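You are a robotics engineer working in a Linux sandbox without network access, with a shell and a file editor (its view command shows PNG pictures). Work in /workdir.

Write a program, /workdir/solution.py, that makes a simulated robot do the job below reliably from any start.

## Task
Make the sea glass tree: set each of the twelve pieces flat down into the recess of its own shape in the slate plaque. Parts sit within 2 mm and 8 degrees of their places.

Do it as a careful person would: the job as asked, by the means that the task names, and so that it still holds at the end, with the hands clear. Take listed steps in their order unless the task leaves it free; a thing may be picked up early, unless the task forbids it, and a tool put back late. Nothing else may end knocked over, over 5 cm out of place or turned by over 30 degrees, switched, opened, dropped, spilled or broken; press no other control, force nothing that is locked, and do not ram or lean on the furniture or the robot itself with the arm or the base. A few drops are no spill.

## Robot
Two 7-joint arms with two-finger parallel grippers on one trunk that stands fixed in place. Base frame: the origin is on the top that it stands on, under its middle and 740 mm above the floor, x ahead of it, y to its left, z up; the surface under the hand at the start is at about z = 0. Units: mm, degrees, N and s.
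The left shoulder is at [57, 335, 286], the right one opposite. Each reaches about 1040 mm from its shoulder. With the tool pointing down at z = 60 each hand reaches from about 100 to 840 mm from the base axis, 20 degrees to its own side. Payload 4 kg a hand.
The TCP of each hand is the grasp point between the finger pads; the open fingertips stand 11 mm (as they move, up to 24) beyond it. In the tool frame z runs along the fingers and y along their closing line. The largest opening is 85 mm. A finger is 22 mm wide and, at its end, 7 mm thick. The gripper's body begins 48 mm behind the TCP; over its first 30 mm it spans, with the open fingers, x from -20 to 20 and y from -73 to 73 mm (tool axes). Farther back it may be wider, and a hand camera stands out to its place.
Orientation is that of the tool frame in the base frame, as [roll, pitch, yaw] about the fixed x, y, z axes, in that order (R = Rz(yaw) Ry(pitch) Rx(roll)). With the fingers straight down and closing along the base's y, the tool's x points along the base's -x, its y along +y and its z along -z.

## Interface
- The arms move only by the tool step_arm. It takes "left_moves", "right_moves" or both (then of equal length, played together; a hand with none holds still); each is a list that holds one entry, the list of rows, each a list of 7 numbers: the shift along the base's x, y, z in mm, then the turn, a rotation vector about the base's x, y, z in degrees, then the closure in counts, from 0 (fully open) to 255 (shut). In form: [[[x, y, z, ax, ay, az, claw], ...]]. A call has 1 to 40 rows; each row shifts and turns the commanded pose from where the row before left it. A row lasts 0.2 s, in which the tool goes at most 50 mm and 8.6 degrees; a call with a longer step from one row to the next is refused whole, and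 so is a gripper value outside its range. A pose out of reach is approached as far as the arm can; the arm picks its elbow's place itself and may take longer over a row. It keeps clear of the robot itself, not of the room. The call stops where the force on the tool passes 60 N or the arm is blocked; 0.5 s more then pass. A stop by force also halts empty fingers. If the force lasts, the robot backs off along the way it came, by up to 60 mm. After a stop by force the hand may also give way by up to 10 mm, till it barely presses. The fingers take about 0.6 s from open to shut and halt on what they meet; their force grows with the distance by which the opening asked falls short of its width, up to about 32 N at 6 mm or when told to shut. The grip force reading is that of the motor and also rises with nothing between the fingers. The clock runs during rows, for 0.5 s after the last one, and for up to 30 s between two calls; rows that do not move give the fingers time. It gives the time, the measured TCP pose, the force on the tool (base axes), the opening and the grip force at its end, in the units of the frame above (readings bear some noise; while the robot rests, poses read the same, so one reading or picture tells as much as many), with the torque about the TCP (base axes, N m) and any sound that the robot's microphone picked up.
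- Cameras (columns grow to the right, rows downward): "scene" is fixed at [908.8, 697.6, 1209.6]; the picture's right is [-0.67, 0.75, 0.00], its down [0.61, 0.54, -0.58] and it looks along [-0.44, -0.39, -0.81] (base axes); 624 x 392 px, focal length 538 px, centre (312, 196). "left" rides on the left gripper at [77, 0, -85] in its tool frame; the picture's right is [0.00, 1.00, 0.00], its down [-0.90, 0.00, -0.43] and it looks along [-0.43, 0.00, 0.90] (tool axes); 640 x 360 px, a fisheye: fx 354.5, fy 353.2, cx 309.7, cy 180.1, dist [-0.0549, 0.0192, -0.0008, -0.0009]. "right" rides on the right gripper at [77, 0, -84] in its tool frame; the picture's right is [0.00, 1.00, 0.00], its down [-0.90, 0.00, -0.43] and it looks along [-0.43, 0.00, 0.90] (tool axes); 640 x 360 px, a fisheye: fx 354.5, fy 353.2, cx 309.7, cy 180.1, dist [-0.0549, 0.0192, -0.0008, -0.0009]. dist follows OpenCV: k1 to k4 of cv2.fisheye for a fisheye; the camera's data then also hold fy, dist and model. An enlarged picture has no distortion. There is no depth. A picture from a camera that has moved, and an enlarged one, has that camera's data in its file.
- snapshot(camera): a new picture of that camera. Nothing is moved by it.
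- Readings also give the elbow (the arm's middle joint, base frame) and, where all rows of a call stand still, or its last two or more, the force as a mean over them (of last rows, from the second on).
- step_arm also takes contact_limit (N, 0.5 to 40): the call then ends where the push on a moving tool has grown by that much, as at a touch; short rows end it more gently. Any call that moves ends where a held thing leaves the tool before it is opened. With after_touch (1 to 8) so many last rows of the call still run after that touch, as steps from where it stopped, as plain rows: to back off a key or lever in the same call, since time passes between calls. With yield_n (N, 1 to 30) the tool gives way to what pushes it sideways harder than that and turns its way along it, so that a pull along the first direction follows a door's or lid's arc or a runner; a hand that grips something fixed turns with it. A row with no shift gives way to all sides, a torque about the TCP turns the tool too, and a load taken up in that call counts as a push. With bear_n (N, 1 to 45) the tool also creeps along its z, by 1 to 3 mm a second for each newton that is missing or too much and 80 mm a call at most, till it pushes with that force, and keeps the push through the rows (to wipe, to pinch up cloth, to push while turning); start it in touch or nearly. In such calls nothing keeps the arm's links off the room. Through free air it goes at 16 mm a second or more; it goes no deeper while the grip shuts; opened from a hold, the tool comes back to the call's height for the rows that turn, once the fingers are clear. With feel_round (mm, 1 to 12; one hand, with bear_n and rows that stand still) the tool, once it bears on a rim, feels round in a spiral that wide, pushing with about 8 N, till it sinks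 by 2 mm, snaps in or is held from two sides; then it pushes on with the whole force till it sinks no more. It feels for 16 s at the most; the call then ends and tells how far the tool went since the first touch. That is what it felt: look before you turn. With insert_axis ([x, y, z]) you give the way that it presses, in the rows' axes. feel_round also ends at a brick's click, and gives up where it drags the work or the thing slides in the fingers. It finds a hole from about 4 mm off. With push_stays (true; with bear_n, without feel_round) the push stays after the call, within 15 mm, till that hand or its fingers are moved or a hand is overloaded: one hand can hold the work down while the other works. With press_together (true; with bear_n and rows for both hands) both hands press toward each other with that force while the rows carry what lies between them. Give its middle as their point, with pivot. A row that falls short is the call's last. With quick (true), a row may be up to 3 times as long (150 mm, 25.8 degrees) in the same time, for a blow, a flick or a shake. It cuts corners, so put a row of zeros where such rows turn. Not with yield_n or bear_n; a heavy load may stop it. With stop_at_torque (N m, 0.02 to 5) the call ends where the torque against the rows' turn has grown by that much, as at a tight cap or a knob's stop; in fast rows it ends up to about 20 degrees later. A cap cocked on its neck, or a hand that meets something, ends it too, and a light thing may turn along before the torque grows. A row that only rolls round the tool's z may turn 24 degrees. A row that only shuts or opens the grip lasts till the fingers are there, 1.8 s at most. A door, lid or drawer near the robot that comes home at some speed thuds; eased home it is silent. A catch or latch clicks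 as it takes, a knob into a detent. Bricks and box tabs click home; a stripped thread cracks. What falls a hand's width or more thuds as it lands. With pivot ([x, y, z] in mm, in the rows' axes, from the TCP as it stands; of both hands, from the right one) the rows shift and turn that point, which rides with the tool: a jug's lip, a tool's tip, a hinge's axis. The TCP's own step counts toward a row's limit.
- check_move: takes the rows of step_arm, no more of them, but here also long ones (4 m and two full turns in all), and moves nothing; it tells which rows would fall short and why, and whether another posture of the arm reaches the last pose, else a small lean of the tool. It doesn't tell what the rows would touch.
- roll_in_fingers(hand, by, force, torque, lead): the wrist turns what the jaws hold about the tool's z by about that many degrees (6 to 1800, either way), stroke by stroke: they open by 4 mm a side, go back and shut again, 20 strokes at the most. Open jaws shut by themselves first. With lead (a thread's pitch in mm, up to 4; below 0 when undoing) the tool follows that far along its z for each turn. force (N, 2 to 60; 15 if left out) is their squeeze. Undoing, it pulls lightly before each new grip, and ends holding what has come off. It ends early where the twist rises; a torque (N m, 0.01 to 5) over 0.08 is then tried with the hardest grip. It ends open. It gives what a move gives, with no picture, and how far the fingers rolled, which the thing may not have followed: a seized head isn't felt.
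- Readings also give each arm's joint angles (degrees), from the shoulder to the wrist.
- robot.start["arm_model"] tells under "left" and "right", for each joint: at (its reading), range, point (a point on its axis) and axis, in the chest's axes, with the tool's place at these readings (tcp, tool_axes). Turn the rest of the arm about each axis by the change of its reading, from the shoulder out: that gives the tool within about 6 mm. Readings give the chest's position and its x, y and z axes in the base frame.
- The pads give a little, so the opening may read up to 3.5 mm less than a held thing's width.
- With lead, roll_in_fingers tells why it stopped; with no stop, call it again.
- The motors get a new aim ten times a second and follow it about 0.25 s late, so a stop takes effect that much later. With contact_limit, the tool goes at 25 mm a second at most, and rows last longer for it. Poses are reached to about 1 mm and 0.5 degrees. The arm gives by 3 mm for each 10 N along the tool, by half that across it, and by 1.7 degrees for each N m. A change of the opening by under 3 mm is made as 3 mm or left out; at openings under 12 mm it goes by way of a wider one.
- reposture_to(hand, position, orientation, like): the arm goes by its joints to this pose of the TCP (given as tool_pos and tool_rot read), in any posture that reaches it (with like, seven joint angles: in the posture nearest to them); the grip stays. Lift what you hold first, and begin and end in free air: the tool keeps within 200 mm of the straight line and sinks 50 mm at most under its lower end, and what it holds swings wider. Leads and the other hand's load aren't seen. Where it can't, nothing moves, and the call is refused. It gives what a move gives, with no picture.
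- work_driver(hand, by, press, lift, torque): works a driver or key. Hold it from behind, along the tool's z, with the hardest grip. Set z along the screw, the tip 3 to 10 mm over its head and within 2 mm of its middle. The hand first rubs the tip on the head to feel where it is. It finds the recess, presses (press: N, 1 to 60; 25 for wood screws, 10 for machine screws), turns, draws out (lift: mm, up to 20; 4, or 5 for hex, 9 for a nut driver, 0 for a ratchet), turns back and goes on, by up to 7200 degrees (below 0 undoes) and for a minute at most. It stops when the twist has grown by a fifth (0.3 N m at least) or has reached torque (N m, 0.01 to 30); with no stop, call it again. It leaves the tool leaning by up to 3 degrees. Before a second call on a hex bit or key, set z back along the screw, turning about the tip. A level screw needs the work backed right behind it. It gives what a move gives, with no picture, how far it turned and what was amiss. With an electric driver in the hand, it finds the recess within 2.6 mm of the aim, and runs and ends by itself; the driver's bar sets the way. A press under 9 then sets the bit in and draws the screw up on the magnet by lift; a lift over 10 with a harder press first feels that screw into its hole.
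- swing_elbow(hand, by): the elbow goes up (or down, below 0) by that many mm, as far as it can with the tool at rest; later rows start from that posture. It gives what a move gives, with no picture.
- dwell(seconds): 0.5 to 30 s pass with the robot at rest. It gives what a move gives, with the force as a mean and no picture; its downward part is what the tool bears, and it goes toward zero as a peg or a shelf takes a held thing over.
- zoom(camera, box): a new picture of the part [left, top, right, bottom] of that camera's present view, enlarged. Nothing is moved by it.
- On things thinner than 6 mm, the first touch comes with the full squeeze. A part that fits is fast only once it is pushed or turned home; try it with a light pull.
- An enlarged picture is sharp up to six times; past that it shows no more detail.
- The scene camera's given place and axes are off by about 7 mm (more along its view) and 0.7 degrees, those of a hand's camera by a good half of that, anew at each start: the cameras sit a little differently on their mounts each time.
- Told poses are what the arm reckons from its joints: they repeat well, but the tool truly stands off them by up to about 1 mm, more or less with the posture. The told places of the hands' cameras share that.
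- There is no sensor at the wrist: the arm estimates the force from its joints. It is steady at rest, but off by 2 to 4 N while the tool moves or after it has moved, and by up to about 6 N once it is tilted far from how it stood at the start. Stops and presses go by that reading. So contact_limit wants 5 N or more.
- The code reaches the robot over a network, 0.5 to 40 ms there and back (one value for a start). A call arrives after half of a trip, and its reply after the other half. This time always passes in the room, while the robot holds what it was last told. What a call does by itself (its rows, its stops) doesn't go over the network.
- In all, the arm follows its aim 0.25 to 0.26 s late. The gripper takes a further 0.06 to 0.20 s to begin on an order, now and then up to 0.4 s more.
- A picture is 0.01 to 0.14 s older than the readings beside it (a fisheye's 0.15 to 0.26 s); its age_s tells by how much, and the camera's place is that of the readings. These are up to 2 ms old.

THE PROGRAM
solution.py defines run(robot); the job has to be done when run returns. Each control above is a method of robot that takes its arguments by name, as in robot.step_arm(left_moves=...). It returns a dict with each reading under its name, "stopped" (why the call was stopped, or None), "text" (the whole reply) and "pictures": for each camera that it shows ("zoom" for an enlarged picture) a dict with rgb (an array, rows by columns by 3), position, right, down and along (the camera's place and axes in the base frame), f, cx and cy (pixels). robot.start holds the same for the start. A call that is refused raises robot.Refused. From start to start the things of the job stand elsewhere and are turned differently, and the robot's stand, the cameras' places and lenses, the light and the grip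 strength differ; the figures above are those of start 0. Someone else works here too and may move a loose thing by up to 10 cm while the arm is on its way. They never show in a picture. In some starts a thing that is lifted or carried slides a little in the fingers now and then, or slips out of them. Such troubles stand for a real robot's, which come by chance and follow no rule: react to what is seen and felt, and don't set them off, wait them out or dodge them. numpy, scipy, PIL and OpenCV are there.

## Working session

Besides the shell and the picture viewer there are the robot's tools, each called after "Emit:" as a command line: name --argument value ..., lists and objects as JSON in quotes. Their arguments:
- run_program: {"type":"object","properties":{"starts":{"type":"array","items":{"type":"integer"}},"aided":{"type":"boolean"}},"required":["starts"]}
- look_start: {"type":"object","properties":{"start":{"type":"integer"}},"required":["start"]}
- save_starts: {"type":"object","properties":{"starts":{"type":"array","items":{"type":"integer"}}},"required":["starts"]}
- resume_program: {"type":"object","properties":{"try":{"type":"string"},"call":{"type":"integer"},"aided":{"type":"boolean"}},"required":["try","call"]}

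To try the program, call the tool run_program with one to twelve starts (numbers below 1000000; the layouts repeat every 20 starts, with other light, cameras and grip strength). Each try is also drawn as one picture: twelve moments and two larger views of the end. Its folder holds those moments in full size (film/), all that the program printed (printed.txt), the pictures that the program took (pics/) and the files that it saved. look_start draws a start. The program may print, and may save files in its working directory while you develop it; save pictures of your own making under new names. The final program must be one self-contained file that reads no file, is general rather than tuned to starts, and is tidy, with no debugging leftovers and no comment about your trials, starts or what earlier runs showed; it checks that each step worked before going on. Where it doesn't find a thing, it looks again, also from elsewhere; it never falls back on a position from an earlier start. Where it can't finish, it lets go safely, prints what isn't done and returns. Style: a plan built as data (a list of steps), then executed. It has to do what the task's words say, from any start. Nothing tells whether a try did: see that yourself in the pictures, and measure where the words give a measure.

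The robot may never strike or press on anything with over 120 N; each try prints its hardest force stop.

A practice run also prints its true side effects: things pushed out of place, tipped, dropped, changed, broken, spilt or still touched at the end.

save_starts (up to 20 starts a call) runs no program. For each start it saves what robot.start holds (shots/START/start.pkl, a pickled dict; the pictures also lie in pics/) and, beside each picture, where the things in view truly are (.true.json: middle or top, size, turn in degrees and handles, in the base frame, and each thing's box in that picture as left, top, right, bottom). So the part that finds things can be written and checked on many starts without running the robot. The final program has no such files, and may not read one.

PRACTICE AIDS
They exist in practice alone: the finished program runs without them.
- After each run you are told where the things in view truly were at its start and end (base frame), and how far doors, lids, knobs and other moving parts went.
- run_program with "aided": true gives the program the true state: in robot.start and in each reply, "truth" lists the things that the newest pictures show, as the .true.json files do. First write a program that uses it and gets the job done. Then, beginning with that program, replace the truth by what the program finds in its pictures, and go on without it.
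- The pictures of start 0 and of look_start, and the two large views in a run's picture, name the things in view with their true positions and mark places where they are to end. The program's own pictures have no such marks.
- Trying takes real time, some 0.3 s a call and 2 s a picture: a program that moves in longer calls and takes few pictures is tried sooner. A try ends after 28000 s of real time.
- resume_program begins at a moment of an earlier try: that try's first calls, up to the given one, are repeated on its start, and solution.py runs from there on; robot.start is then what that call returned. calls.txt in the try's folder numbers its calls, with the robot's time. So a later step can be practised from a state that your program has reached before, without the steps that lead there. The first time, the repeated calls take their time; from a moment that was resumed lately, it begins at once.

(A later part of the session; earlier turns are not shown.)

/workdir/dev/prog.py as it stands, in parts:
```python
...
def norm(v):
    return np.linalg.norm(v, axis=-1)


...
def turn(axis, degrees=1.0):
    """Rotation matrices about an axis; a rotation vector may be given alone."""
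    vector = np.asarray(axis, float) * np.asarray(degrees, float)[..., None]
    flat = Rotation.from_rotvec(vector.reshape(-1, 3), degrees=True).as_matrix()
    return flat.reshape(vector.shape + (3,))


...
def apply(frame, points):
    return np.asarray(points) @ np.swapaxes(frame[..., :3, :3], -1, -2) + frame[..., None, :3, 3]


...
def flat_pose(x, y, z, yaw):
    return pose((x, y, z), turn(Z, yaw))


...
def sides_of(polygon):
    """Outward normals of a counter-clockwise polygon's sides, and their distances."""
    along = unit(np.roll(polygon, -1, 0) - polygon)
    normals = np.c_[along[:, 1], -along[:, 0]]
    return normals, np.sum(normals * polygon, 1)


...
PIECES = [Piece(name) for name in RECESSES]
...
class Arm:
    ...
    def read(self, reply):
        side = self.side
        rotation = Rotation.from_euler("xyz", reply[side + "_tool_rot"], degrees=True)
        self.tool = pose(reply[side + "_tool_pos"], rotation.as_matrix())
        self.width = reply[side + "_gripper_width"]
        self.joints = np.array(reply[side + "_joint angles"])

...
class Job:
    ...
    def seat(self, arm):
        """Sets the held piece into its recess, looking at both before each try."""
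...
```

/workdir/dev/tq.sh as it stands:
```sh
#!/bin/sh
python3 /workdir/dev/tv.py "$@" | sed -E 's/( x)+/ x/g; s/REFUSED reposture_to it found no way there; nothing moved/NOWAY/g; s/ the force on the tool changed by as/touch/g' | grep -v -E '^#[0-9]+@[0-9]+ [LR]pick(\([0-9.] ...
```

Emit:
run_program --starts '[24,100,102,105,108,109,112,113,115,117,118,119]' --aided true

```text
start 24: the program ran to its end; ended at 730 s after 514 calls; force stops 0; side effects: none; picture: runs/019_start24/film.png
truly, at the start (base frame, mm): slate plaque middle [265.0, 15.0, 8.0], turned 90.0 degrees; sea glass piece middle [286.0, -134.0, 7.0], turned 117.0 degrees; sea glass piece middle [383.0, -366.0, 15.0], turned -2.0 degrees; sea glass piece middle [379.0, 217.0, 11.0], turned 158.0 degrees; sea glass piece middle [258.0, -305.0, 25.0], turned -94.0 degrees; sea glass piece middle [259.0, 262.0, 25.0], turned -13.0 degrees; sea glass piece middle [225.0, 332.0, 25.0], turned 7.0 degrees; sea glass piece middle [369.0, 347.0, 25.0], turned -156.0 degrees; sea glass piece middle [366.0, 423.0, 7.0], turned -88.0 degrees; sea glass piece middle [179.0, -272.0, 25.0], turned -114.0 degrees; sea glass piece middle [257.0, -252.0, 25.0], turned -97.0 degrees; sea glass piece middle [189.0, -173.0, 25.0], turned -65.0 degrees; sea glass piece middle [149.0, 322.0, 25.0], turned 63.0 degrees; first glass board middle [284.0, -247.0, 9.0], turned 84.0 degrees; second glass board middle [261.0, 302.0, 9.0], turned 98.0 degrees
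truly, at the end (base frame, mm): slate plaque middle [265.0, 15.0, 8.0], turned 90.0 degrees; sea glass piece middle [150.0, 15.0, 18.0], turned 90.0 degrees; sea glass piece middle [197.0, 15.0, 18.0], turned 90.0 degrees; sea glass piece middle [243.0, -12.0, 18.0], turned 90.0 degrees; sea glass piece middle [242.0, 45.0, 18.0], turned 91.0 degrees; sea glass piece middle [286.0, -40.0, 18.0], turned 90.0 degrees; sea glass piece middle [290.0, 16.0, 18.0], turned 90.0 degrees; sea glass piece middle [288.0, 70.0, 18.0], turned 90.0 degrees; sea glass piece middle [331.0, -67.0, 18.0], turned 90.0 degrees; sea glass piece middle [333.0, -12.0, 18.0], turned 91.0 degrees; sea glass piece middle [334.0, 42.0, 18.0], turned 89.0 degrees; sea glass piece middle [331.0, 100.0, 18.0], turned 91.0 degrees; sea glass piece middle [378.0, 14.0, 18.0], turned 90.0 degrees; first glass board middle [284.0, -247.0, 9.0], turned 84.0 degrees; second glass board middle [261.0, 302.0, 9.0], turned 98.0 degrees
All twelve pieces sit in their recesses.
TRUTH bad [] [1.2 1. ]
calls 513 sim 729s real 866s

start 100: the program ran to its end; ended at 774 s after 553 calls; force stops 0; side effects: none; picture: runs/019_start100/film.png
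truly, at the start (base frame, mm): slate plaque middle [315.0, 115.0, 8.0], turned 90.0 degrees; sea glass piece middle [398.0, -151.0, 25.0], turned 152.0 degrees; sea glass piece middle [477.0, -161.0, 15.0], turned 60.0 degrees; sea glass piece middle [337.0, 363.0, 25.0], turned 68.0 degrees; sea glass piece middle [208.0, -151.0, 25.0], turned 147.0 degrees; sea glass piece middle [214.0, 291.0, 25.0], turned 116.0 degrees; sea glass piece middle [197.0, 428.0, 16.0], turned -16.0 degrees; sea glass piece middle [401.0, 482.0, 7.0], turned 138.0 degrees; sea glass piece middle [502.0, 424.0, 7.0], turned 118.0 degrees; sea glass piece middle [240.0, -257.0, 7.0], turned 1.0 degrees; sea glass piece middle [312.0, -229.0, 7.0], turned -175.0 degrees; sea glass piece middle [292.0, -35.0, 7.0], turned -50.0 degrees; sea glass piece middle [288.0, 361.0, 25.0], turned 106.0 degrees; first glass board middle [330.0, -130.0, 9.0], turned 90.0 degrees; second glass board middle [330.0, 360.0, 9.0], turned 90.0 degrees
truly, at the end (base frame, mm): slate plaque middle [315.0, 115.0, 8.0], turned 90.0 degrees; sea glass piece middle [201.0, 115.0, 18.0], turned 90.0 degrees; sea glass piece middle [248.0, 115.0, 18.0], turned 89.0 degrees; sea glass piece middle [293.0, 88.0, 18.0], turned 90.0 degrees; sea glass piece middle [292.0, 144.0, 18.0], turned 91.0 degrees; sea glass piece middle [336.0, 60.0, 18.0], turned 90.0 degrees; sea glass piece middle [340.0, 116.0, 18.0], turned 89.0 degrees; sea glass piece middle [337.0, 171.0, 18.0], turned 90.0 degrees; sea glass piece middle [382.0, 34.0, 18.0], turned 91.0 degrees; sea glass piece middle [383.0, 88.0, 18.0], turned 89.0 degrees; sea glass piece middle [384.0, 143.0, 18.0], turned 90.0 degrees; sea glass piece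 middle [382.0, 201.0, 18.0], turned 90.0 degrees; sea glass piece middle [429.0, 115.0, 18.0], turned 90.0 degrees; first glass board middle [330.0, -130.0, 9.0], turned 90.0 degrees; second glass board middle [330.0, 360.0, 9.0], turned 90.0 degrees
All twelve pieces sit in their recesses.
TRUTH bad [] [1.4 1. ]
calls 552 sim 772s real 920s

start 102: the program ran to its end; ended at 647 s after 495 calls; force stops 0; side effects: none; picture: runs/019_start102/film.png
truly, at the start (base frame, mm): slate plaque middle [253.0, 52.0, 8.0], turned -87.0 degrees; sea glass piece middle [318.0, -196.0, 25.0], turned -9.0 degrees; sea glass piece middle [435.0, -205.0, 25.0], turned 140.0 degrees; sea glass piece middle [323.0, 287.0, 25.0], turned 162.0 degrees; sea glass piece middle [284.0, -279.0, 22.0], turned 69.0 degrees; sea glass piece middle [258.0, 309.0, 25.0], turned -65.0 degrees; sea glass piece middle [344.0, 234.0, 17.0], turned -81.0 degrees; sea glass piece middle [405.0, 417.0, 25.0], turned -54.0 degrees; sea glass piece middle [498.0, 316.0, 7.0], turned 99.0 degrees; sea glass piece middle [327.0, -137.0, 25.0], turned -162.0 degrees; sea glass piece middle [374.0, -75.0, 11.0], turned 20.0 degrees; sea glass piece middle [241.0, -175.0, 25.0], turned -169.0 degrees; sea glass piece middle [323.0, 373.0, 25.0], turned -35.0 degrees; first glass board middle [330.0, -180.0, 9.0], turned 90.0 degrees; second glass board middle [315.0, 326.0, 9.0], turned 101.0 degrees
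truly, at the end (base frame, mm): slate plaque middle [253.0, 52.0, 8.0], turned -87.0 degrees; sea glass piece middle [367.0, 57.0, 18.0], turned -87.0 degrees; sea glass piece middle [320.0, 55.0, 18.0], turned -86.0 degrees; sea glass piece middle [274.0, 80.0, 18.0], turned -87.0 degrees; sea glass piece middle [277.0, 24.0, 18.0], turned -87.0 degrees; sea glass piece middle [229.0, 106.0, 18.0], turned -86.0 degrees; sea glass piece middle [228.0, 51.0, 18.0], turned -87.0 degrees; sea glass piece middle [233.0, -5.0, 18.0], turned -87.0 degrees; sea glass piece middle [182.0, 130.0, 18.0], turned -87.0 degrees; sea glass piece middle [183.0, 75.0, 18.0], turned -88.0 degrees; sea glass piece middle [185.0, 20.0, 18.0], turned -88.0 degrees; sea glass piece middle [191.0, -36.0, 18.0], turned -87.0 degrees; sea glass piece middle [140.0, 47.0, 18.0], turned -88.0 degrees; first glass board middle [330.0, -180.0, 9.0], turned 90.0 degrees
All twelve pieces sit in their recesses.
TRUTH bad [] [1.3 1. ]
calls 494 sim 646s real 811s

start 105: the program ran to its end; ended at 654 s after 497 calls; force stops 0; side effects: none; picture: runs/019_start105/film.png
truly, at the start (base frame, mm): slate plaque middle [309.0, -104.0, 8.0], turned 88.0 degrees; sea glass piece middle [389.0, -372.0, 25.0], turned -116.0 degrees; sea glass piece middle [484.0, -389.0, 7.0], turned 84.0 degrees; sea glass piece middle [191.0, 102.0, 7.0], turned 62.0 degrees; sea glass piece middle [331.0, -371.0, 25.0], turned 83.0 degrees; sea glass piece middle [178.0, 154.0, 7.0], turned 133.0 degrees; sea glass piece middle [278.0, 157.0, 25.0], turned -41.0 degrees; sea glass piece middle [427.0, 267.0, 7.0], turned -88.0 degrees; sea glass piece middle [427.0, 156.0,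 25.0], turned 142.0 degrees; sea glass piece middle [267.0, -383.0, 25.0], turned -40.0 degrees; sea glass piece middle [371.0, -287.0, 25.0], turned -105.0 degrees; sea glass piece middle [274.0, -273.0, 25.0], turned 113.0 degrees; sea glass piece middle [288.0, 36.0, 7.0], turned -48.0 degrees; first glass board middle [333.0, -333.0, 9.0], turned 87.0 degrees; second glass board middle [330.0, 160.0, 9.0], turned 90.0 degrees
truly, at the end (base frame, mm): slate plaque middle [309.0, -104.0, 8.0], turned 88.0 degrees; sea glass piece middle [195.0, -100.0, 18.0], turned 88.0 degrees; sea glass piece middle [241.0, -102.0, 18.0], turned 89.0 degrees; sea glass piece middle [287.0, -130.0, 18.0], turned 88.0 degrees; sea glass piece middle [287.0, -74.0, 18.0], turned 89.0 degrees; sea glass piece middle [328.0, -160.0, 18.0], turned 88.0 degrees; sea glass piece middle [333.0, -104.0, 18.0], turned 87.0 degrees; sea glass piece middle [334.0, -48.0, 18.0], turned 89.0 degrees; sea glass piece middle [373.0, -187.0, 18.0], turned 88.0 degrees; sea glass piece middle [376.0, -133.0, 18.0], turned 88.0 degrees; sea glass piece middle [379.0, -77.0, 18.0], turned 87.0 degrees; sea glass piece middle [378.0, -21.0, 18.0], turned 88.0 degrees; sea glass piece middle [423.0, -108.0, 18.0], turned 88.0 degrees; first glass board middle [333.0, -333.0, 9.0], turned 87.0 degrees; second glass board middle [330.0, 160.0, 9.0], turned 90.0 degrees
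All twelve pieces sit in their recesses.
TRUTH bad [] [1.9 1. ]
calls 496 sim 653s real 815s

start 108: the program ran to its end; ended at 864 s after 610 calls; force stops 0; side effects: none; picture: runs/019_start108/film.png
truly, at the start (base frame, mm): slate plaque middle [290.0, 68.0, 8.0], turned -88.0 degrees; sea glass piece middle [213.0, -207.0, 25.0], turned 11.0 degrees; sea glass piece middle [465.0, -210.0, 7.0], turned 59.0 degrees; sea glass piece middle [329.0, 348.0, 25.0], turned 132.0 degrees; sea glass piece middle [471.0, -86.0, 7.0], turned -6.0 degrees; sea glass piece middle [426.0, 217.0, 18.0], turned -96.0 degrees; sea glass piece middle [266.0, 407.0, 7.0], turned 179.0 degrees; sea glass piece middle [425.0, 433.0, 7.0], turned -84.0 degrees; sea glass piece middle [473.0, 384.0, 7.0], turned 80.0 degrees; sea glass piece middle [269.0, -91.0, 17.0], turned 31.0 degrees; sea glass piece middle [376.0, -255.0, 25.0], turned 13.0 degrees; sea glass piece middle [312.0, -250.0, 25.0], turned -84.0 degrees; sea glass piece middle [337.0, 208.0, 7.0], turned 178.0 degrees; first glass board middle [329.0, -188.0, 9.0], turned 88.0 degrees; second glass board middle [330.0, 310.0, 9.0], turned 90.0 degrees
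truly, at the end (base frame, mm): slate plaque middle [290.0, 68.0, 8.0], turned -88.0 degrees; sea glass piece middle [404.0, 72.0, 18.0], turned -88.0 degrees; sea glass piece middle [358.0, 71.0, 18.0], turned -88.0 degrees; sea glass piece middle [310.0, 96.0, 18.0], turned -88.0 degrees; sea glass piece middle [315.0, 40.0, 18.0], turned -88.0 degrees; sea glass piece middle [267.0, 122.0, 18.0], turned -87.0 degrees; sea glass piece middle [266.0, 67.0, 18.0], turned -89.0 degrees; sea glass piece middle [269.0, 12.0, 18.0], turned -87.0 degrees; sea glass piece middle [220.0, 147.0, 18.0], turned -87.0 degrees; sea glass piece middle [220.0, 91.0, 18.0], turned -88.0 degrees; sea glass piece middle [222.0, 38.0, 18.0], turned -87.0 degrees; sea glass piece middle [228.0, -19.0, 18.0], turned -88.0 degrees; sea glass piece middle [176.0, 64.0, 18.0], turned -88.0 degrees; first glass board middle [329.0, -188.0, 9.0], turned 88.0 degrees; second glass board middle [330.0, 310.0, 9.0], turned 90.0 degrees
pick (right arm, green tip): the fingers did not close on it as planned
All twelve pieces sit in their recesses.
TRUTH bad [] [2. 1.]
calls 609 sim 864s real 975s

start 109: the program ran to its end; ended at 1000 s after 654 calls; force stops 0; side effects: none; picture: runs/019_start109/film.png
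truly, at the start (base frame, mm): slate plaque middle [265.0, 15.0, 8.0], turned 90.0 degrees; sea glass piece middle [366.0, -197.0, 25.0], turned -101.0 degrees; sea glass piece middle [358.0, -370.0, 7.0], turned -112.0 degrees; sea glass piece middle [233.0, 188.0, 25.0], turned 161.0 degrees; sea glass piece middle [171.0, -342.0, 12.0], turned -13.0 degrees; sea glass piece middle [139.0, 175.0, 7.0], turned -6.0 degrees; sea glass piece middle [309.0, 160.0, 8.0], turned -14.0 degrees; sea glass piece middle [431.0, 347.0, 7.0], turned -141.0 degrees; sea glass piece middle [410.0, 260.0, 18.0], turned -11.0 degrees; sea glass piece middle [220.0, -303.0, 25.0], turned -55.0 degrees; sea glass piece middle [333.0, -279.0, 25.0], turned -145.0 degrees; sea glass piece middle [203.0, -163.0, 25.0], turned -67.0 degrees; sea glass piece middle [338.0, 294.0, 25.0], turned -33.0 degrees; second glass board middle [280.0, 260.0, 9.0], turned 90.0 degrees; first glass board middle [279.0, -248.0, 9.0], turned 85.0 degrees
truly, at the end (base frame, mm): slate plaque middle [265.0, 15.0, 8.0], turned 90.0 degrees; sea glass piece middle [151.0, 16.0, 18.0], turned 89.0 degrees; sea glass piece middle [197.0, 14.0, 18.0], turned 90.0 degrees; sea glass piece middle [243.0, -12.0, 18.0], turned 90.0 degrees; sea glass piece middle [243.0, 44.0, 18.0], turned 90.0 degrees; sea glass piece middle [287.0, -40.0, 18.0], turned 90.0 degrees; sea glass piece middle [290.0, 15.0, 18.0], turned 90.0 degrees; sea glass piece middle [288.0, 71.0, 18.0], turned 91.0 degrees; sea glass piece middle [332.0, -67.0, 18.0], turned 90.0 degrees; sea glass piece middle [333.0, -12.0, 18.0], turned 89.0 degrees; sea glass piece middle [334.0, 42.0, 18.0], turned 90.0 degrees; sea glass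 piece middle [331.0, 99.0, 18.0], turned 91.0 degrees; sea glass piece middle [379.0, 14.0, 18.0], turned 91.0 degrees; second glass board middle [280.0, 260.0, 9.0], turned 90.0 degrees; first glass board middle [279.0, -248.0, 9.0], turned 85.0 degrees
pick (left arm, blue sail): it no longer lies as it did
pick (left arm, white wedge): the left arm finds no way to [ 166. -345.   86.]
All twelve pieces sit in their recesses.
TRUTH bad [] [1.2 1. ]
calls 653 sim 999s real 1139s

start 112: the program ran to its end; ended at 612 s after 472 calls; force stops 0; side effects: none; picture: runs/019_start112/film.png
truly, at the start (base frame, mm): slate plaque middle [335.0, -15.0, 8.0], turned -90.0 degrees; sea glass piece middle [342.0, 242.0, 25.0], turned 154.0 degrees; sea glass piece middle [206.0, 287.0, 25.0], turned 28.0 degrees; sea glass piece middle [488.0, -187.0, 16.0], turned -169.0 degrees; sea glass piece middle [438.0, 178.0, 20.0], turned 42.0 degrees; sea glass piece middle [447.0, -305.0, 25.0], turned -111.0 degrees; sea glass piece middle [531.0, -308.0, 25.0], turned -97.0 degrees; sea glass piece middle [335.0, -398.0, 7.0], turned -55.0 degrees; sea glass piece middle [342.0, -329.0, 25.0], turned 178.0 degrees; sea glass piece middle [461.0, 338.0, 7.0], turned -140.0 degrees; sea glass piece middle [374.0, 320.0, 25.0], turned 26.0 degrees; sea glass piece middle [269.0, 368.0, 17.0], turned -19.0 degrees; sea glass piece middle [474.0, -366.0, 25.0], turned 119.0 degrees; second glass board middle [418.0, -289.0, 9.0], turned -89.0 degrees; first glass board middle [314.0, 266.0, 9.0], turned -98.0 degrees
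truly, at the end (base frame, mm): slate plaque middle [335.0, -15.0, 8.0], turned -90.0 degrees; sea glass piece middle [449.0, -15.0, 18.0], turned -90.0 degrees; sea glass piece middle [403.0, -15.0, 18.0], turned -91.0 degrees; sea glass piece middle [356.0, 12.0, 18.0], turned -90.0 degrees; sea glass piece middle [358.0, -45.0, 18.0], turned -90.0 degrees; sea glass piece middle [314.0, 40.0, 18.0], turned -90.0 degrees; sea glass piece middle [311.0, -15.0, 18.0], turned -90.0 degrees; sea glass piece middle [312.0, -71.0, 18.0], turned -91.0 degrees; sea glass piece middle [268.0, 67.0, 18.0], turned -90.0 degrees; sea glass piece middle [267.0, 12.0, 18.0], turned -90.0 degrees; sea glass piece middle [266.0, -43.0, 18.0], turned -91.0 degrees; sea glass piece middle [268.0, -100.0, 18.0], turned -90.0 degrees; sea glass piece middle [222.0, -14.0, 18.0], turned -90.0 degrees; first glass board middle [314.0, 266.0, 9.0], turned -98.0 degrees
All twelve pieces sit in their recesses.
TRUTH bad [] [0.9 1. ]
calls 471 sim 611s real 740s

start 113: the program ran to its end; ended at 674 s after 507 calls; force stops 0; side effects: none; picture: runs/019_start113/film.png
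truly, at the start (base frame, mm): slate plaque middle [374.0, -49.0, 8.0], turned -85.0 degrees; sea glass piece middle [399.0, -304.0, 25.0], turned 150.0 degrees; sea glass piece middle [460.0, -381.0, 11.0], turned -166.0 degrees; sea glass piece middle [325.0, 233.0, 25.0], turned 25.0 degrees; sea glass piece middle [329.0, -396.0, 12.0], turned -29.0 degrees; sea glass piece middle [198.0, 140.0, 25.0], turned 111.0 degrees; sea glass piece middle [336.0, 287.0, 25.0], turned -99.0 degrees; sea glass piece middle [385.0, 159.0, 25.0], turned 156.0 degrees; sea glass piece middle [499.0, 169.0, 7.0], turned 84.0 degrees; sea glass piece middle [426.0, -238.0, 25.0], turned -60.0 degrees; sea glass piece middle [194.0, -182.0, 7.0], turned 162.0 degrees; sea glass piece middle [311.0, -185.0, 24.0], turned 78.0 degrees; sea glass piece middle [179.0, 280.0, 12.0], turned 82.0 degrees; first glass board middle [336.0, -282.0, 9.0], turned 91.0 degrees; second glass board middle [301.0, 207.0, 9.0], turned 78.0 degrees
truly, at the end (base frame, mm): slate plaque middle [374.0, -49.0, 8.0], turned -85.0 degrees; sea glass piece middle [488.0, -39.0, 18.0], turned -85.0 degrees; sea glass piece middle [441.0, -41.0, 18.0], turned -85.0 degrees; sea glass piece middle [393.0, -20.0, 18.0], turned -85.0 degrees; sea glass piece middle [400.0, -76.0, 18.0], turned -84.0 degrees; sea glass piece middle [348.0, 4.0, 18.0], turned -85.0 degrees; sea glass piece middle [350.0, -51.0, 18.0], turned -86.0 degrees; sea glass piece middle [357.0, -106.0, 18.0], turned -85.0 degrees; sea glass piece middle [300.0, 26.0, 18.0], turned -85.0 degrees; sea glass piece middle [304.0, -28.0, 18.0], turned -85.0 degrees; sea glass piece middle [308.0, -83.0, 18.0], turned -84.0 degrees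; sea glass piece middle [316.0, -139.0, 18.0], turned -84.0 degrees; sea glass piece middle [261.0, -58.0, 18.0], turned -85.0 degrees; first glass board middle [336.0, -282.0, 9.0], turned 91.0 degrees; second glass board middle [301.0, 207.0, 9.0], turned 78.0 degrees
hand over (right arm): it has shifted in the fingers
All twelve pieces sit in their recesses.
TRUTH bad [] [1.8 1. ]
calls 506 sim 674s real 844s

start 115: the program ran to its end; ended at 690 s after 522 calls; force stops 0; side effects: none; picture: runs/019_start115/film.png
truly, at the start (base frame, mm): slate plaque middle [332.0, -82.0, 8.0], turned -96.0 degrees; sea glass piece middle [360.0, -275.0, 25.0], turned -168.0 degrees; sea glass piece middle [466.0, -385.0, 12.0], turned -27.0 degrees; sea glass piece middle [358.0, 52.0, 7.0], turned -102.0 degrees; sea glass piece middle [200.0, -311.0, 7.0], turned -64.0 degrees; sea glass piece middle [348.0, 138.0, 25.0], turned 121.0 degrees; sea glass piece middle [217.0, 60.0, 10.0], turned -180.0 degrees; sea glass piece middle [486.0, 225.0, 7.0], turned -22.0 degrees; sea glass piece middle [425.0, 270.0, 7.0], turned 2.0 degrees; sea glass piece middle [272.0, -387.0, 25.0], turned 113.0 degrees; sea glass piece middle [353.0, -362.0, 25.0], turned -60.0 degrees; sea glass piece middle [257.0, -266.0, 25.0], turned -117.0 degrees; sea glass piece middle [231.0, 189.0, 25.0], turned 163.0 degrees; first glass board middle [330.0, -333.0, 9.0], turned 91.0 degrees; second glass board middle [330.0, 160.0, 9.0], turned 90.0 degrees
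truly, at the end (base frame, mm): slate plaque middle [332.0, -82.0, 8.0], turned -96.0 degrees; sea glass piece middle [446.0, -94.0, 18.0], turned -96.0 degrees; sea glass piece middle [400.0, -89.0, 18.0], turned -96.0 degrees; sea glass piece middle [356.0, -57.0, 18.0], turned -97.0 degrees; sea glass piece middle [352.0, -113.0, 18.0], turned -97.0 degrees; sea glass piece middle [317.0, -24.0, 18.0], turned -96.0 degrees; sea glass piece middle [308.0, -79.0, 18.0], turned -97.0 degrees; sea glass piece middle [303.0, -135.0, 18.0], turned -96.0 degrees; sea glass piece middle [275.0, 6.0, 18.0], turned -96.0 degrees; sea glass piece middle [268.0, -48.0, 18.0], turned -97.0 degrees; sea glass piece middle [261.0, -102.0, 18.0], turned -97.0 degrees; sea glass piece middle [258.0, -158.0, 18.0], turned -95.0 degrees; sea glass piece middle [219.0, -67.0, 18.0], turned -96.0 degrees; second glass board middle [330.0, 160.0, 9.0], turned 90.0 degrees; first glass board middle [330.0, -333.0, 9.0], turned 91.0 degrees
seat (left arm): it has shifted in the fingers
All twelve pieces sit in their recesses.
TRUTH bad [] [2.1 1. ]
calls 521 sim 689s real 821s

start 117: the program ran to its end; ended at 973 s after 997 calls; force stops 0; side effects: none; picture: runs/019_start117/film.png
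truly, at the start (base frame, mm): slate plaque middle [254.0, -22.0, 8.0], turned 94.0 degrees; sea glass piece middle [392.0, -196.0, 25.0], turned 98.0 degrees; sea glass piece middle [392.0, -263.0, 25.0], turned -16.0 degrees; sea glass piece middle [285.0, 213.0, 25.0], turned 55.0 degrees; sea glass piece middle [286.0, -363.0, 20.0], turned 25.0 degrees; sea glass piece middle [193.0, 312.0, 4.0], turned 5.0 degrees; sea glass piece middle [196.0, 243.0, 25.0], turned 19.0 degrees; sea glass piece middle [426.0, 252.0, 7.0], turned 67.0 degrees; sea glass piece middle [362.0, 330.0, 7.0], turned 135.0 degrees; sea glass piece middle [120.0, -233.0, 7.0], turned 169.0 degrees; sea glass piece middle [325.0, -207.0, 25.0], turned -44.0 degrees; sea glass piece middle [184.0, -372.0, 6.0], turned -172.0 degrees; sea glass piece middle [268.0, 305.0, 15.0], turned -16.0 degrees; second glass board middle [280.0, 210.0, 9.0], turned 90.0 degrees; first glass board middle [278.0, -271.0, 9.0], turned 89.0 degrees
truly, at the end (base frame, mm): slate plaque middle [254.0, -22.0, 8.0], turned 94.0 degrees; sea glass piece middle [140.0, -31.0, 18.0], turned 93.0 degrees; sea glass piece middle [186.0, -27.0, 18.0], turned 94.0 degrees; sea glass piece middle [235.0, -50.0, 18.0], turned 95.0 degrees; sea glass piece middle [230.0, 5.0, 18.0], turned 94.0 degrees; sea glass piece middle [279.0, -76.0, 18.0], turned 94.0 degrees; sea glass piece middle [278.0, -21.0, 18.0], turned 94.0 degrees; sea glass piece middle [272.0, 35.0, 18.0], turned 94.0 degrees; sea glass piece middle [326.0, -99.0, 18.0], turned 95.0 degrees; sea glass piece middle [324.0, -44.0, 18.0], turned 93.0 degrees; sea glass piece middle [320.0, 11.0, 18.0], turned 94.0 degrees; sea glass piece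 middle [184.0, -372.0, 6.0], turned -172.0 degrees; sea glass piece middle [367.0, -14.0, 18.0], turned 95.0 degrees; first glass board middle [278.0, -271.0, 9.0], turned 89.0 degrees; second glass board middle [280.0, 210.0, 9.0], turned 90.0 degrees
pick (left arm, yellow star): the fingers did not close on it as planned
pick (left arm, blue sail): the left arm finds no way to [ 179. -373.   87.]
pick (left arm, blue sail): the left arm finds no way to [ 179. -373.   87.]
pick (left arm, blue sail): the left arm finds no way to [ 179. -373.   87.]
pick (left arm, blue sail): the left arm finds no way to [ 179. -373.   87.]
drag (left arm, green sail): the left arm stopped short
pick (left arm, blue sail): the left arm finds no way to [ 179. -373.   87.]
pick (left arm, blue sail): the left arm finds no way to [ 179. -373.   87.]
pick (left arm, blue sail): the left arm finds no way to [ 179. -373.   87.]
pick (left arm, blue sail): the left arm finds no way to [ 179. -373.   87.]
pick (left arm, blue sail): the left arm finds no way to [ 179. -373.   87.]
pick (left arm, blue sail): the left arm finds no way to [ 179. -373.   87.]
pick (left arm, blue sail): the left arm finds no way to [ 179. -373.   87.]
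pick (left arm, blue sail): the left arm finds no way to [ 179. -373.   87.]
pick (left arm, blue sail): the left arm finds no way to [ 179. -373.   87.]
pick (left arm, blue sail): the left arm finds no way to [ 179. -373.   87.]
pick (left arm, blue sail): the left arm finds no way to [ 179. -373.   87.]
pick (left arm, blue sail): the left arm finds no way to [ 179. -373.   87.]
pick (left arm, blue sail): the left arm finds no way to [ 179. -373.   87.]
pick (left arm, blue sail): the left arm finds no way to [ 179. -373.   87.]
pick (left arm, blue sail): the left arm finds no way to [ 179. -373.   87.]
pick (left arm, blue sail): the left arm finds no way to [ 179. -373.   87.]
Not in its recess: blue sail
TRUTH bad [(10, [184.0, -372.0, 6.0], -172.0, 90)] [1.5 1. ]
calls 996 sim 972s real 1297s

start 118: the program ran to its end; ended at 692 s after 512 calls; force stops 0; side effects: none; picture: runs/019_start118/film.png
truly, at the start (base frame, mm): slate plaque middle [315.0, -35.0, 8.0], turned 90.0 degrees; sea glass piece middle [225.0, -385.0, 25.0], turned 76.0 degrees; sea glass piece middle [397.0, -312.0, 25.0], turned 121.0 degrees; sea glass piece middle [159.0, 309.0, 11.0], turned -21.0 degrees; sea glass piece middle [204.0, -229.0, 25.0], turned 114.0 degrees; sea glass piece middle [191.0, 98.0, 7.0], turned 40.0 degrees; sea glass piece middle [279.0, 181.0, 25.0], turned -7.0 degrees; sea glass piece middle [406.0, 321.0, 7.0], turned -18.0 degrees; sea glass piece middle [362.0, 241.0, 25.0], turned 144.0 degrees; sea glass piece middle [308.0, -320.0, 25.0], turned 179.0 degrees; sea glass piece middle [373.0, -229.0, 25.0], turned 168.0 degrees; sea glass piece middle [326.0, -405.0, 15.0], turned 1.0 degrees; sea glass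 piece middle [449.0, 180.0, 7.0], turned 158.0 degrees; first glass board middle [325.0, -309.0, 9.0], turned 91.0 degrees; second glass board middle [276.0, 238.0, 9.0], turned 104.0 degrees
truly, at the end (base frame, mm): slate plaque middle [315.0, -35.0, 8.0], turned 90.0 degrees; sea glass piece middle [200.0, -35.0, 18.0], turned 91.0 degrees; sea glass piece middle [247.0, -35.0, 18.0], turned 90.0 degrees; sea glass piece middle [293.0, -62.0, 18.0], turned 90.0 degrees; sea glass piece middle [335.0, -91.0, 18.0], turned 90.0 degrees; sea glass piece middle [339.0, -35.0, 18.0], turned 89.0 degrees; sea glass piece middle [337.0, 20.0, 18.0], turned 89.0 degrees; sea glass piece middle [381.0, -116.0, 18.0], turned 91.0 degrees; sea glass piece middle [383.0, -62.0, 18.0], turned 90.0 degrees; sea glass piece middle [384.0, -7.0, 18.0], turned 90.0 degrees; sea glass piece middle [429.0, -36.0, 18.0], turned 90.0 degrees; first glass board middle [325.0, -309.0, 9.0], turned 91.0 degrees; second glass board middle [276.0, 237.0, 9.0], turned 104.0 degrees
pick (left arm, aqua wedge): the fingers did not close on it as planned
All twelve pieces sit in their recesses.
TRUTH bad [] [1.2 1. ]
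calls 511 sim 691s real 830s

start 119: the program ran to its end; ended at 818 s after 583 calls; force stops 0; side effects: none; picture: runs/019_start119/film.png
truly, at the start (base frame, mm): slate plaque middle [265.0, -85.0, 8.0], turned 90.0 degrees; sea glass piece middle [169.0, -347.0, 25.0], turned 156.0 degrees; sea glass piece middle [426.0, -343.0, 7.0], turned -93.0 degrees; sea glass piece middle [248.0, 50.0, 7.0], turned 171.0 degrees; sea glass piece middle [191.0, -459.0, 7.0], turned -39.0 degrees; sea glass piece middle [215.0, 67.0, 19.0], turned -163.0 degrees; sea glass piece middle [183.0, 124.0, 25.0], turned 179.0 degrees; sea glass piece middle [426.0, 127.0, 7.0], turned -91.0 degrees; sea glass piece middle [378.0, 280.0, 7.0], turned 11.0 degrees; sea glass piece middle [302.0, -378.0, 25.0], turned 175.0 degrees; sea glass piece middle [359.0, -233.0, 11.0], turned -174.0 degrees; sea glass piece middle [189.0, -264.0, 25.0], turned 107.0 degrees; sea glass piece middle [236.0, 226.0, 25.0], turned 179.0 degrees; second glass board middle [280.0, 160.0, 9.0], turned 90.0 degrees; first glass board middle [280.0, -330.0, 9.0], turned 90.0 degrees
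truly, at the end (base frame, mm): slate plaque middle [265.0, -85.0, 8.0], turned 90.0 degrees; sea glass piece middle [150.0, -84.0, 18.0], turned 90.0 degrees; sea glass piece middle [198.0, -86.0, 18.0], turned 90.0 degrees; sea glass piece middle [244.0, -113.0, 18.0], turned 89.0 degrees; sea glass piece middle [287.0, -141.0, 18.0], turned 91.0 degrees; sea glass piece middle [290.0, -85.0, 18.0], turned 90.0 degrees; sea glass piece middle [288.0, -30.0, 18.0], turned 90.0 degrees; sea glass piece middle [331.0, -167.0, 18.0], turned 91.0 degrees; sea glass piece middle [333.0, -113.0, 18.0], turned 90.0 degrees; sea glass piece middle [334.0, -57.0, 18.0], turned 90.0 degrees; sea glass piece middle [331.0, -1.0, 18.0], turned 90.0 degrees; sea glass piece middle [379.0, -86.0, 18.0], turned 89.0 degrees; first glass board middle [280.0, -330.0, 9.0], turned 90.0 degrees; second glass board middle [280.0, 160.0, 9.0], turned 90.0 degrees
All twelve pieces sit in their recesses.
TRUTH bad [] [1.2 1. ]
calls 582 sim 817s real 948s
```

```bash
cd /workdir && ls runs/019_start115 runs/019_start115/film | tr '\n' ' '; ls runs/019_start115/pics | tail -5; cat runs/019_start115/printed.txt | head; cat dev/util.py | head -30
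```

```text
runs/019_start115: calls.pkl calls.txt film film.png fits.pkl pics printed.txt scene173.pkl solution.py trace.txt  runs/019_start115/film: 00_0s.png 01_26s.png 02_67s.png 03_97s.png 04_124s.png 05_166s.png 06_224s.png 07_288s.png 08_358s.png 09_447s.png 10_591s.png 11_690s.png 565_zoom.png
566_zoom.json
566_zoom.png
567_scene.json
567_scene.png
seat (left arm): it has shifted in the fingers
All twelve pieces sit in their recesses.
TRUTH bad [] [2.1 1. ]
calls 521 sim 689s real 821s
import sys,pickle,time,json,os
sys.path.insert(0,'/workdir/dev')
import numpy as np, cv2
from prog import *
from base import load, montage
np.set_printoptions(precision=2,suppress=True,linewidth=170)
SZ={(33,35):0,(41,32):1,(34,29):2,(41,25):3,(37,32):4,(40,21):5,(34,30):6,(43,28):7,(30,29):8,(39,25):9,(39,30):10,(38,25):11}
def tp(truth): return {SZ[int(t['size'][0]),int(t['size'][1])]:t for t in truth if 'piece' in t['name']}
MOUNT0=pose([77.5,0,-84.3],np.array([[0,1,0],[-.9025,0,-.4307],[-.4307,0,.9025]]).T)
class Rec:
    def __init__(s,robot): s.rb=robot; s.log=[]; s.arms={h:Arm(robot,h) for h in SIDES}
    def zoom(s,h,box,**tag):
        r=s.rb.zoom(camera=h,box=[float(b) for b in box]); z=dict(r['pictures']['zoom']); z.update(tag,hand=h,box=box)
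        if h!='scene': a=s.arms[h]; z.update(tool=a.tool,width=a.width,q=a.joints)
        z['rgb']=cv2.imencode('.png',z['rgb'])[1].ravel()
        s.log.append(z); return z
    def pix(s,h,P):
        v=apply(inverse(s.arms[h].tool@MOUNT0),[P])[0]; r=np.hypot(v[0],v[1]); th=np.arctan2(r,v[2])
        td=th*(1-.0549*th**2+.0192*th**4-.0008*th**6-.0009*th**8)
        return np.array([309.7+354.5*td*v[0]/r,180.1+353.2*td*v[1]/r]),np.linalg.norm(v)
    def zoom_at(s,h,P,size,strict=False,**tag):
        u,d=s.pix(h,P); a=min(size/2/d*354,180); v=np.clip(u,a,np.array([640,360])-a)
        if strict and (norm(u-v)>a*.3): return None
        return s.zoom(h,[v[0]-a,v[1]-a,v[0]+a,v[1]+a],**tag)
    def save(s,n='log.pkl'): pickle.dump(s.log,open(n,'wb'))
def cam_pose(c,target,yaw):
    R=turn(Z,yaw)@np.array([[0,1,0],[1,0,0],[0,0,-1.]]).T
    return pose(c,turn(swing(-Z,np.array(target,float)-c))@R)@inverse(MOUNT0)
def camT(z): 
    R=np.array([z['right'],z['down'],z['along']]).T; u,_,v=np.linalg.svd(R); return pose(z['position'],u@v)
```

```bash
cd /workdir && W=300 dev/tq.sh 019 | grep -v "^TRUTH \[\]\|^ survey$" | head -70
```

```text
== 019_start100
 survey reposture x
#1@375 Lpick fit79(fit_ e0.23 0.2mm 0.2d) hand_over seat
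#10@413 drag reposture [426:touch] left3.6 find Rpick hand_over seat
== 019_start102
#8@223 Rpick seat left1.5
== 019_start105
#4@410 Rpick(0.9) reposture hand_over seat review
== 019_start108
 survey reposture
#10@190 Lpick reposture seat
#1@215 Rpick !![225:the fingers did not close on it as planned] !![226:the fingers did not close on it as planned] find rec39:gre3:0.40 rec40:gre4:0.40 rec41:gre5:0.40 rec42:gre6:0.44 survey reposture Rpick seat
#2@356 Lpick reposture seat
== 019_start109
 survey reposture reposture
#10@232 Lpick reposture fit43(pick e0.54 5.1mm 0.1d) !![242:it no longer lies as it did] find rec44:blu3:0.47 rec45:blu4:0.50 survey Lpick seat
#3@440 drag find drag find Lpick(1.6) x reposture x !![491:the left arm finds no way to [ 166. -345. 86.]] Lpick(1.6) fit83(pick e0.24 0.1mm 0.3d) hand_over seat
#5@528 drag [534:touch] left3.1 find Lpick(1.9) lay_down Rpick seat
== 019_start112
 survey plq2(err0 e0.26 7.2mm 0.2d)
#10@407 Lpick seat left1.4 review
== 019_start113
#7@288 Lpick fit59(fit_ e0.04 2.8mm 1.1d) seat
#1@377 Rpick(1.5) fit81(pick e0.25 1.5mm 0.0d) hand_over fit83(fit_ e0.32 2.4mm 0.3d) fit89(<gen e0.16 1.5mm 5.3d) fit91(<gen e0.17 2.8mm 2.2d) fit94(<gen e0.15 1.8mm 4.7d) fit95(<gen e0.18 2.4mm 4.2d) fit96(<gen e0.14 1.8mm 5.5d) fit99(fit_ e0.53 3.6mm 0.1d) fit100(<gen e0.12 2.2mm 14.7d) fit101(<g
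#11@426 Lpick(0.6) hand_over fit123(fit_ e0.26 2.1mm 4.6d) fit130(<gen e0.16 1.7mm 7.2d) fit131(<gen e0.11 1.8mm 4.3d) fit135(<gen e0.16 2.4mm 7.2d) fit136(<gen e0.11 2.4mm 4.4d) seat review
== 019_start115
 survey reposture x
#7@333 Lpick(0.9) seat !![344:it has shifted in the fingers] lay_down Rpick seat
#5@439 Rpick(1.7) hand_over seat review [505:NOWAY] reposture
== 019_start117
 survey plq0(err0 e0.24 8.3mm 1.2d) reposture plq2(err0 e0.24 4.6mm 1.3d) reposture plq4(err0 e0.25 9.1mm 1.3d) x reposture x reposture x
#0@219 Lpick !![228:the fingers did not close on it as planned] !![229:the fingers did not close on it as planned] find rec39:yel3:none survey Rpick(0.6) seat
#10@379 Lpick(1.6) x reposture x !![393:the left arm finds no way to [ 179. -373. 87.]] Lpick(1.6) x reposture x !![407:the left arm finds no way to [ 179. -373. 87.]] Lpick(1.6) x reposture x !![421:the left arm finds no way to [ 179. -373. 87.]] Lpick(1.6) x reposture x !![435:the left arm finds n
#3@435 Rpick(0.9) seat x
#4@518 drag !![525:the left arm stopped short] find Lpick hand_over lay_down Rpick seat review
#10@626 Lpick(1.6) x reposture x !![642:the left arm finds no way to [ 179. -373. 87.]] Lpick(1.6) x reposture x !![656:the left arm finds no way to [ 179. -373. 87.]] Lpick(1.6) x reposture x !![670:the left arm finds no way to [ 179. -373. 87.]] Lpick(1.6) x reposture x !![684:the left arm finds n
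== 019_start118
 survey plq0(err0 e0.23 4.1mm 0.1d) reposture
#2@410 Lpick(0.8) [418: the held thing left the tool; the c] !![419:the fingers did not close on it as planned] !![420:the fingers did not close on it as planned] find x drag [437:touch] left4.7 find Lpick seat review
== 019_start119
 survey reposture plq6(err0 e0.24 5.2mm 0.2d)
#5@271 Rpick [278:NOWAY] seat [293:NOWAY]
#6@301 Lpick x reposture seat
#9@410 Lpick(1.2) lay_down [421:touch] Rpick seat
#2@444 drag [448:touch] left3.8 find Lpick(1.9) lay_down Rpick(0.8) hand_over seat
#4@515 Lpick seat review [566:NOWAY] reposture
== 019_start24
 survey reposture
#2@431 Lpick reposture lay_down Rpick seat review
```

```bash
cd /workdir/dev && cat > t_off.py <<'E'
from util import *
from scipy.optimize import least_squares
# end positions as told by the run replies (plaque x,y,yaw; pieces)
E={115:((332,-82,-96),[(446,-94),(400,-89),(356,-57),(352,-113),(317,-24),(308,-79),(303,-135),(275,6),(268,-48),(261,-102),(258,-158),(219,-67)]),
108:((290,68,-88),[(404,72),(358,71),(310,96),(315,40),(267,122),(266,67),(269,12),(220,147),(220,91),(222,38),(228,-19),(176,64)]),
105:((309,-104,88),[(195,-100),(241,-102),(287,-130),(287,-74),(328,-160),(333,-104),(334,-48),(373,-187),(376,-133),(379,-77),(378,-21),(423,-108)]),
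113:((374,-49,-85),[(488,-39),(441,-41),(393,-20),(400,-76),(348,4),(350,-51),(357,-106),(300,26),(304,-28),(308,-83),(316,-139),(261,-58)]),
100:((315,115,90),[(201,115),(248,115),(293,88),(292,144),(336,60),(340,116),(337,171),(382,34),(383,88),(384,143),(382,201),(429,115)]),
24:((265,15,90),[(150,15),(197,15),(243,-12),(242,45),(286,-40),(290,16),(288,70),(331,-67),(333,-12),(334,42),(331,100),(378,14)]),
109:((265,15,90),[(151,16),(197,14),(243,-12),(243,44),(287,-40),(290,15),(288,71),(332,-67),(333,-12),(334,42),(331,99),(379,14)]),
112:((335,-15,-90),[(449,-15),(403,-15),(356,12),(358,-45),(314,40),(311,-15),(312,-71),(268,67),(267,12),(266,-43),(268,-100),(222,-14)])}
C=np.array([apply(p.seat,[[*(p.outline.min(0)+p.outline.max(0))/2,0]])[0] for p in PIECES])
for s,(pl,P) in E.items():
    f=lambda v:(apply(flat_pose(v[0],v[1],0,v[2]),C)[:,:2]-P).ravel()
    r=least_squares(f,np.array(pl,float),bounds=(np.array(pl)-.5,np.array(pl)+.5)); print(s,r.x-pl,'raw max',norm(f(pl).reshape(-1,2)).max().round(1),'fit',norm(f(r.x).reshape(-1,2)).round(1))
for p in PIECES:
    # how far the piece can lie from its place while still inside its recess
    n,d=sides_of(p.recess); best=0
    for a in np.arange(0,360,2):
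        w=turn(Z,a)[:2,0]; slack=d-((p.outline+p.seat[:2,3])@n.T).max(0); k=n@w; best=max(best,(slack[k>1e-6]/k[k>1e-6]).min())
    print(p.name,round(best,2),end='; ')
E
python3 t_off.py
```

```text
115 [ 0.32  0.32 -0.2 ] raw max 2.1 fit [0.6 0.4 0.7 0.4 0.3 0.2 0.7 0.9 0.7 0.5 1.1 1.4]
108 [ 0.03 -0.09  0.44] raw max 2.0 fit [0.3 0.2 0.4 1.1 0.9 0.4 0.9 0.3 1.4 0.6 0.8 0.4]
105 [0.02 0.5  0.31] raw max 1.9 fit [0.4 0.1 0.5 0.5 0.5 0.4 0.7 0.3 0.5 1.  0.6 0.4]
113 [0.19 0.2  0.39] raw max 1.8 fit [0.6 1.3 0.6 0.5 0.7 0.2 0.5 0.7 0.3 0.3 0.6 0.5]
100 [0.11 0.41 0.21] raw max 1.4 fit [0.5 0.9 0.8 0.7 0.5 0.6 0.8 0.3 0.7 0.2 1.2 0.3]
24 [-0.23  0.17 -0.07] raw max 1.2 fit [1.1 0.2 0.5 0.5 0.6 1.1 0.9 0.2 0.2 0.6 0.  0.5]
109 [ 0.19 -0.02 -0.02] raw max 1.2 fit [0.6 0.7 0.9 0.6 1.1 0.4 0.4 0.5 0.3 0.6 0.9 0.1]
112 [-0.03 -0.23 -0.01] raw max 0.9 fit [0.7 0.2 0.5 0.6 0.6 0.5 0.1 0.7 0.2 0.3 0.9 0.8]
yellow star 1.38; green tip 1.87; aqua wedge 1.8; white wedge 1.39; green sail 2.43; blue bar 1.46; aqua hexagon 1.27; aqua sail 2.09; white block 1.42; green pentagon 1.46; blue sail 2.34; brown trunk 1.68; 
```

```bash
cd /workdir/dev && cat > t_x.py <<'E'
import glob,re,numpy as np
np.set_printoptions(precision=1,suppress=True,linewidth=200)
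costs=[];res=[];bias=[];seat=[]
for f in sorted(glob.glob('/workdir/runs/01[679]_start*/trace.txt')):
    L=open(f).read().split('\n'); offs={}
    for i,l in enumerate(L):
        m=re.search(r'plan cost ([\d.]+)',l)
        if m and float(m[1])>8: costs.append((float(m[1]),f.split('/')[3][9:]))
        m=re.search(r'^\[(\d+) .*in_recess #(\d+) err([\d.]+) seen[\d.]+ \[(.*)\]',l)
        if m: offs.setdefault(m[1],[]).append([float(x) for x in m[4].split()]+[float(m[3])])
        m=re.search(r'fit\d+ seat #(\d+) err([\d.]+) seen[\d.]+ \[(.*)\]',l)
        if m: seat.append(np.hypot(*[float(x) for x in m[3].split()][:2]))
    for k,o in offs.items():
        o=np.array(o)
        if len(o)>8: b=np.median(o,0); bias.append(np.hypot(*b[:2])); res+=list(np.hypot(*(o-b)[:,:2].T)); 
        else: print('single',f.split('/')[3],o)
print(sorted(costs)[:45]); print('bias',np.sort(bias)); print('res',len(res),np.sort(res)[-25:]); print('seat',len(seat),np.sort(seat)[-25:])
E
python3 t_x.py
```

```text
single 016_start1 [[ 0.  -0.4  0.9  1.8  0.  -0.1  0.2]]
single 017_start17 [[ 0.4  0.7 -5.7 -1.3 -0.2 -0.9  0.2]]
single 019_start109 [[ 0.1 -0.4  0.2  0.6  1.1 -0.2  0.1]
 [ 0.7 -0.4 -0.1 -0.5 -1.4 -0.   0.1]
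 [ 0.5 -0.5  0.2 -1.9  3.7 -0.1  0.1]]
[(8.1, '113'), (8.2, '11'), (9.0, '17'), (9.2, '9'), (9.5, '117'), (10.1, '112'), (10.3, '12'), (10.7, '115'), (11.3, '102'), (11.3, '2'), (11.6, '1'), (11.8, '1'), (12.6, '1'), (12.7, '119'), (12.8, '11'), (13.6, '115'), (16.0, '109'), (16.3, '17'), (16.3, '18'), (17.6, '117'), (19.3, '109'), (21.1, '117'), (24.6, '117'), (28.1, '117'), (31.6, '117'), (35.1, '117'), (38.6, '117'), (42.1, '117'), (45.6, '117'), (49.1, '117'), (52.6, '117'), (56.1, '117'), (59.6, '117'), (63.1, '117'), (66.6, '117'), (70.1, '117'), (73.6, '117'), (77.1, '117'), (80.6, '117'), (84.1, '117')]
bias [0.  0.1 0.1 0.2 0.2 0.2 0.2 0.3 0.3 0.3 0.3 0.3 0.4 0.4 0.4 0.4 0.5 0.5 0.5 0.5 0.5 0.5 0.5 0.5 0.6 0.6 0.6 0.7 0.7 0.7 0.7 0.7 0.8 0.8 0.9 1.1 1.3]
res 429 [1.  1.  1.  1.  1.  1.  1.  1.  1.  1.  1.1 1.1 1.1 1.1 1.1 1.1 1.1 1.2 1.2 1.2 1.2 1.2 1.3 1.4 1.5]
seat 309 [0.9 0.9 0.9 0.9 0.9 1.  1.  1.  1.  1.  1.  1.  1.1 1.1 1.1 1.1 1.1 1.2 1.2 1.2 1.2 1.2 1.3 1.3 1.6]
```

```bash
cd /workdir && grep -n "in_recess\|REVIEW" runs/019_start109/trace.txt | cut -c1-140 | head -20
```

```text
243:[602 t975]  REVIEW
244:[644 t988]   fit105 in_recess #5 err0.09 seen0.5 [ 0.1 -0.4  0.2  0.6  1.1 -0.2]
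245:[644 t988]   fit106 in_recess #3 err0.09 seen0.5 [ 0.7 -0.4 -0.1 -0.5 -1.4 -0. ]
246:[644 t988]   fit107 in_recess #9 err0.11 seen0.6 [ 0.5 -0.5  0.2 -1.9  3.7 -0.1]
247:[653 t999]   fit108 in_recess #9 err0.07 seen0.6 [ 0.3 -0.7  0.4 -0.2  0.4 -0.1]
248:[653 t999]   fit109 in_recess #2 err0.11 seen0.6 [-0.1  0.6  0.2  0.4 -0.2 -0.2]
249:[653 t999]   fit110 in_recess #11 err0.09 seen0.6 [ 0.2 -0.3  0.2 -0.4  0.9  0.7]
250:[653 t999]   fit111 in_recess #6 err0.09 seen0.5 [ 0.5 -0.1  0.  -1.   0.7  0.8]
251:[653 t999]   fit112 in_recess #8 err0.08 seen0.6 [-0.1 -0.5  0.3 -0.7  0.7 -0.7]
252:[653 t999]   fit113 in_recess #4 err0.10 seen0.6 [0.3 0.6 0.2 0.7 0.9 0.3]
253:[653 t999]   fit114 in_recess #0 err0.07 seen0.4 [-0.   0.2  0.2  0.9 -0.4 -0.5]
254:[653 t999]   fit115 in_recess #10 err0.08 seen0.6 [-0.2 -0.5  0.1 -0.5  0.3  0.5]
255:[653 t999]   fit116 in_recess #1 err0.11 seen0.4 [-0.4 -0.6  0.  -0.6 -0.2  0.4]
256:[653 t999]   fit117 in_recess #7 err0.06 seen0.6 [ 0.3 -0.6  0.5 -0.2  0.6 -0.1]
```

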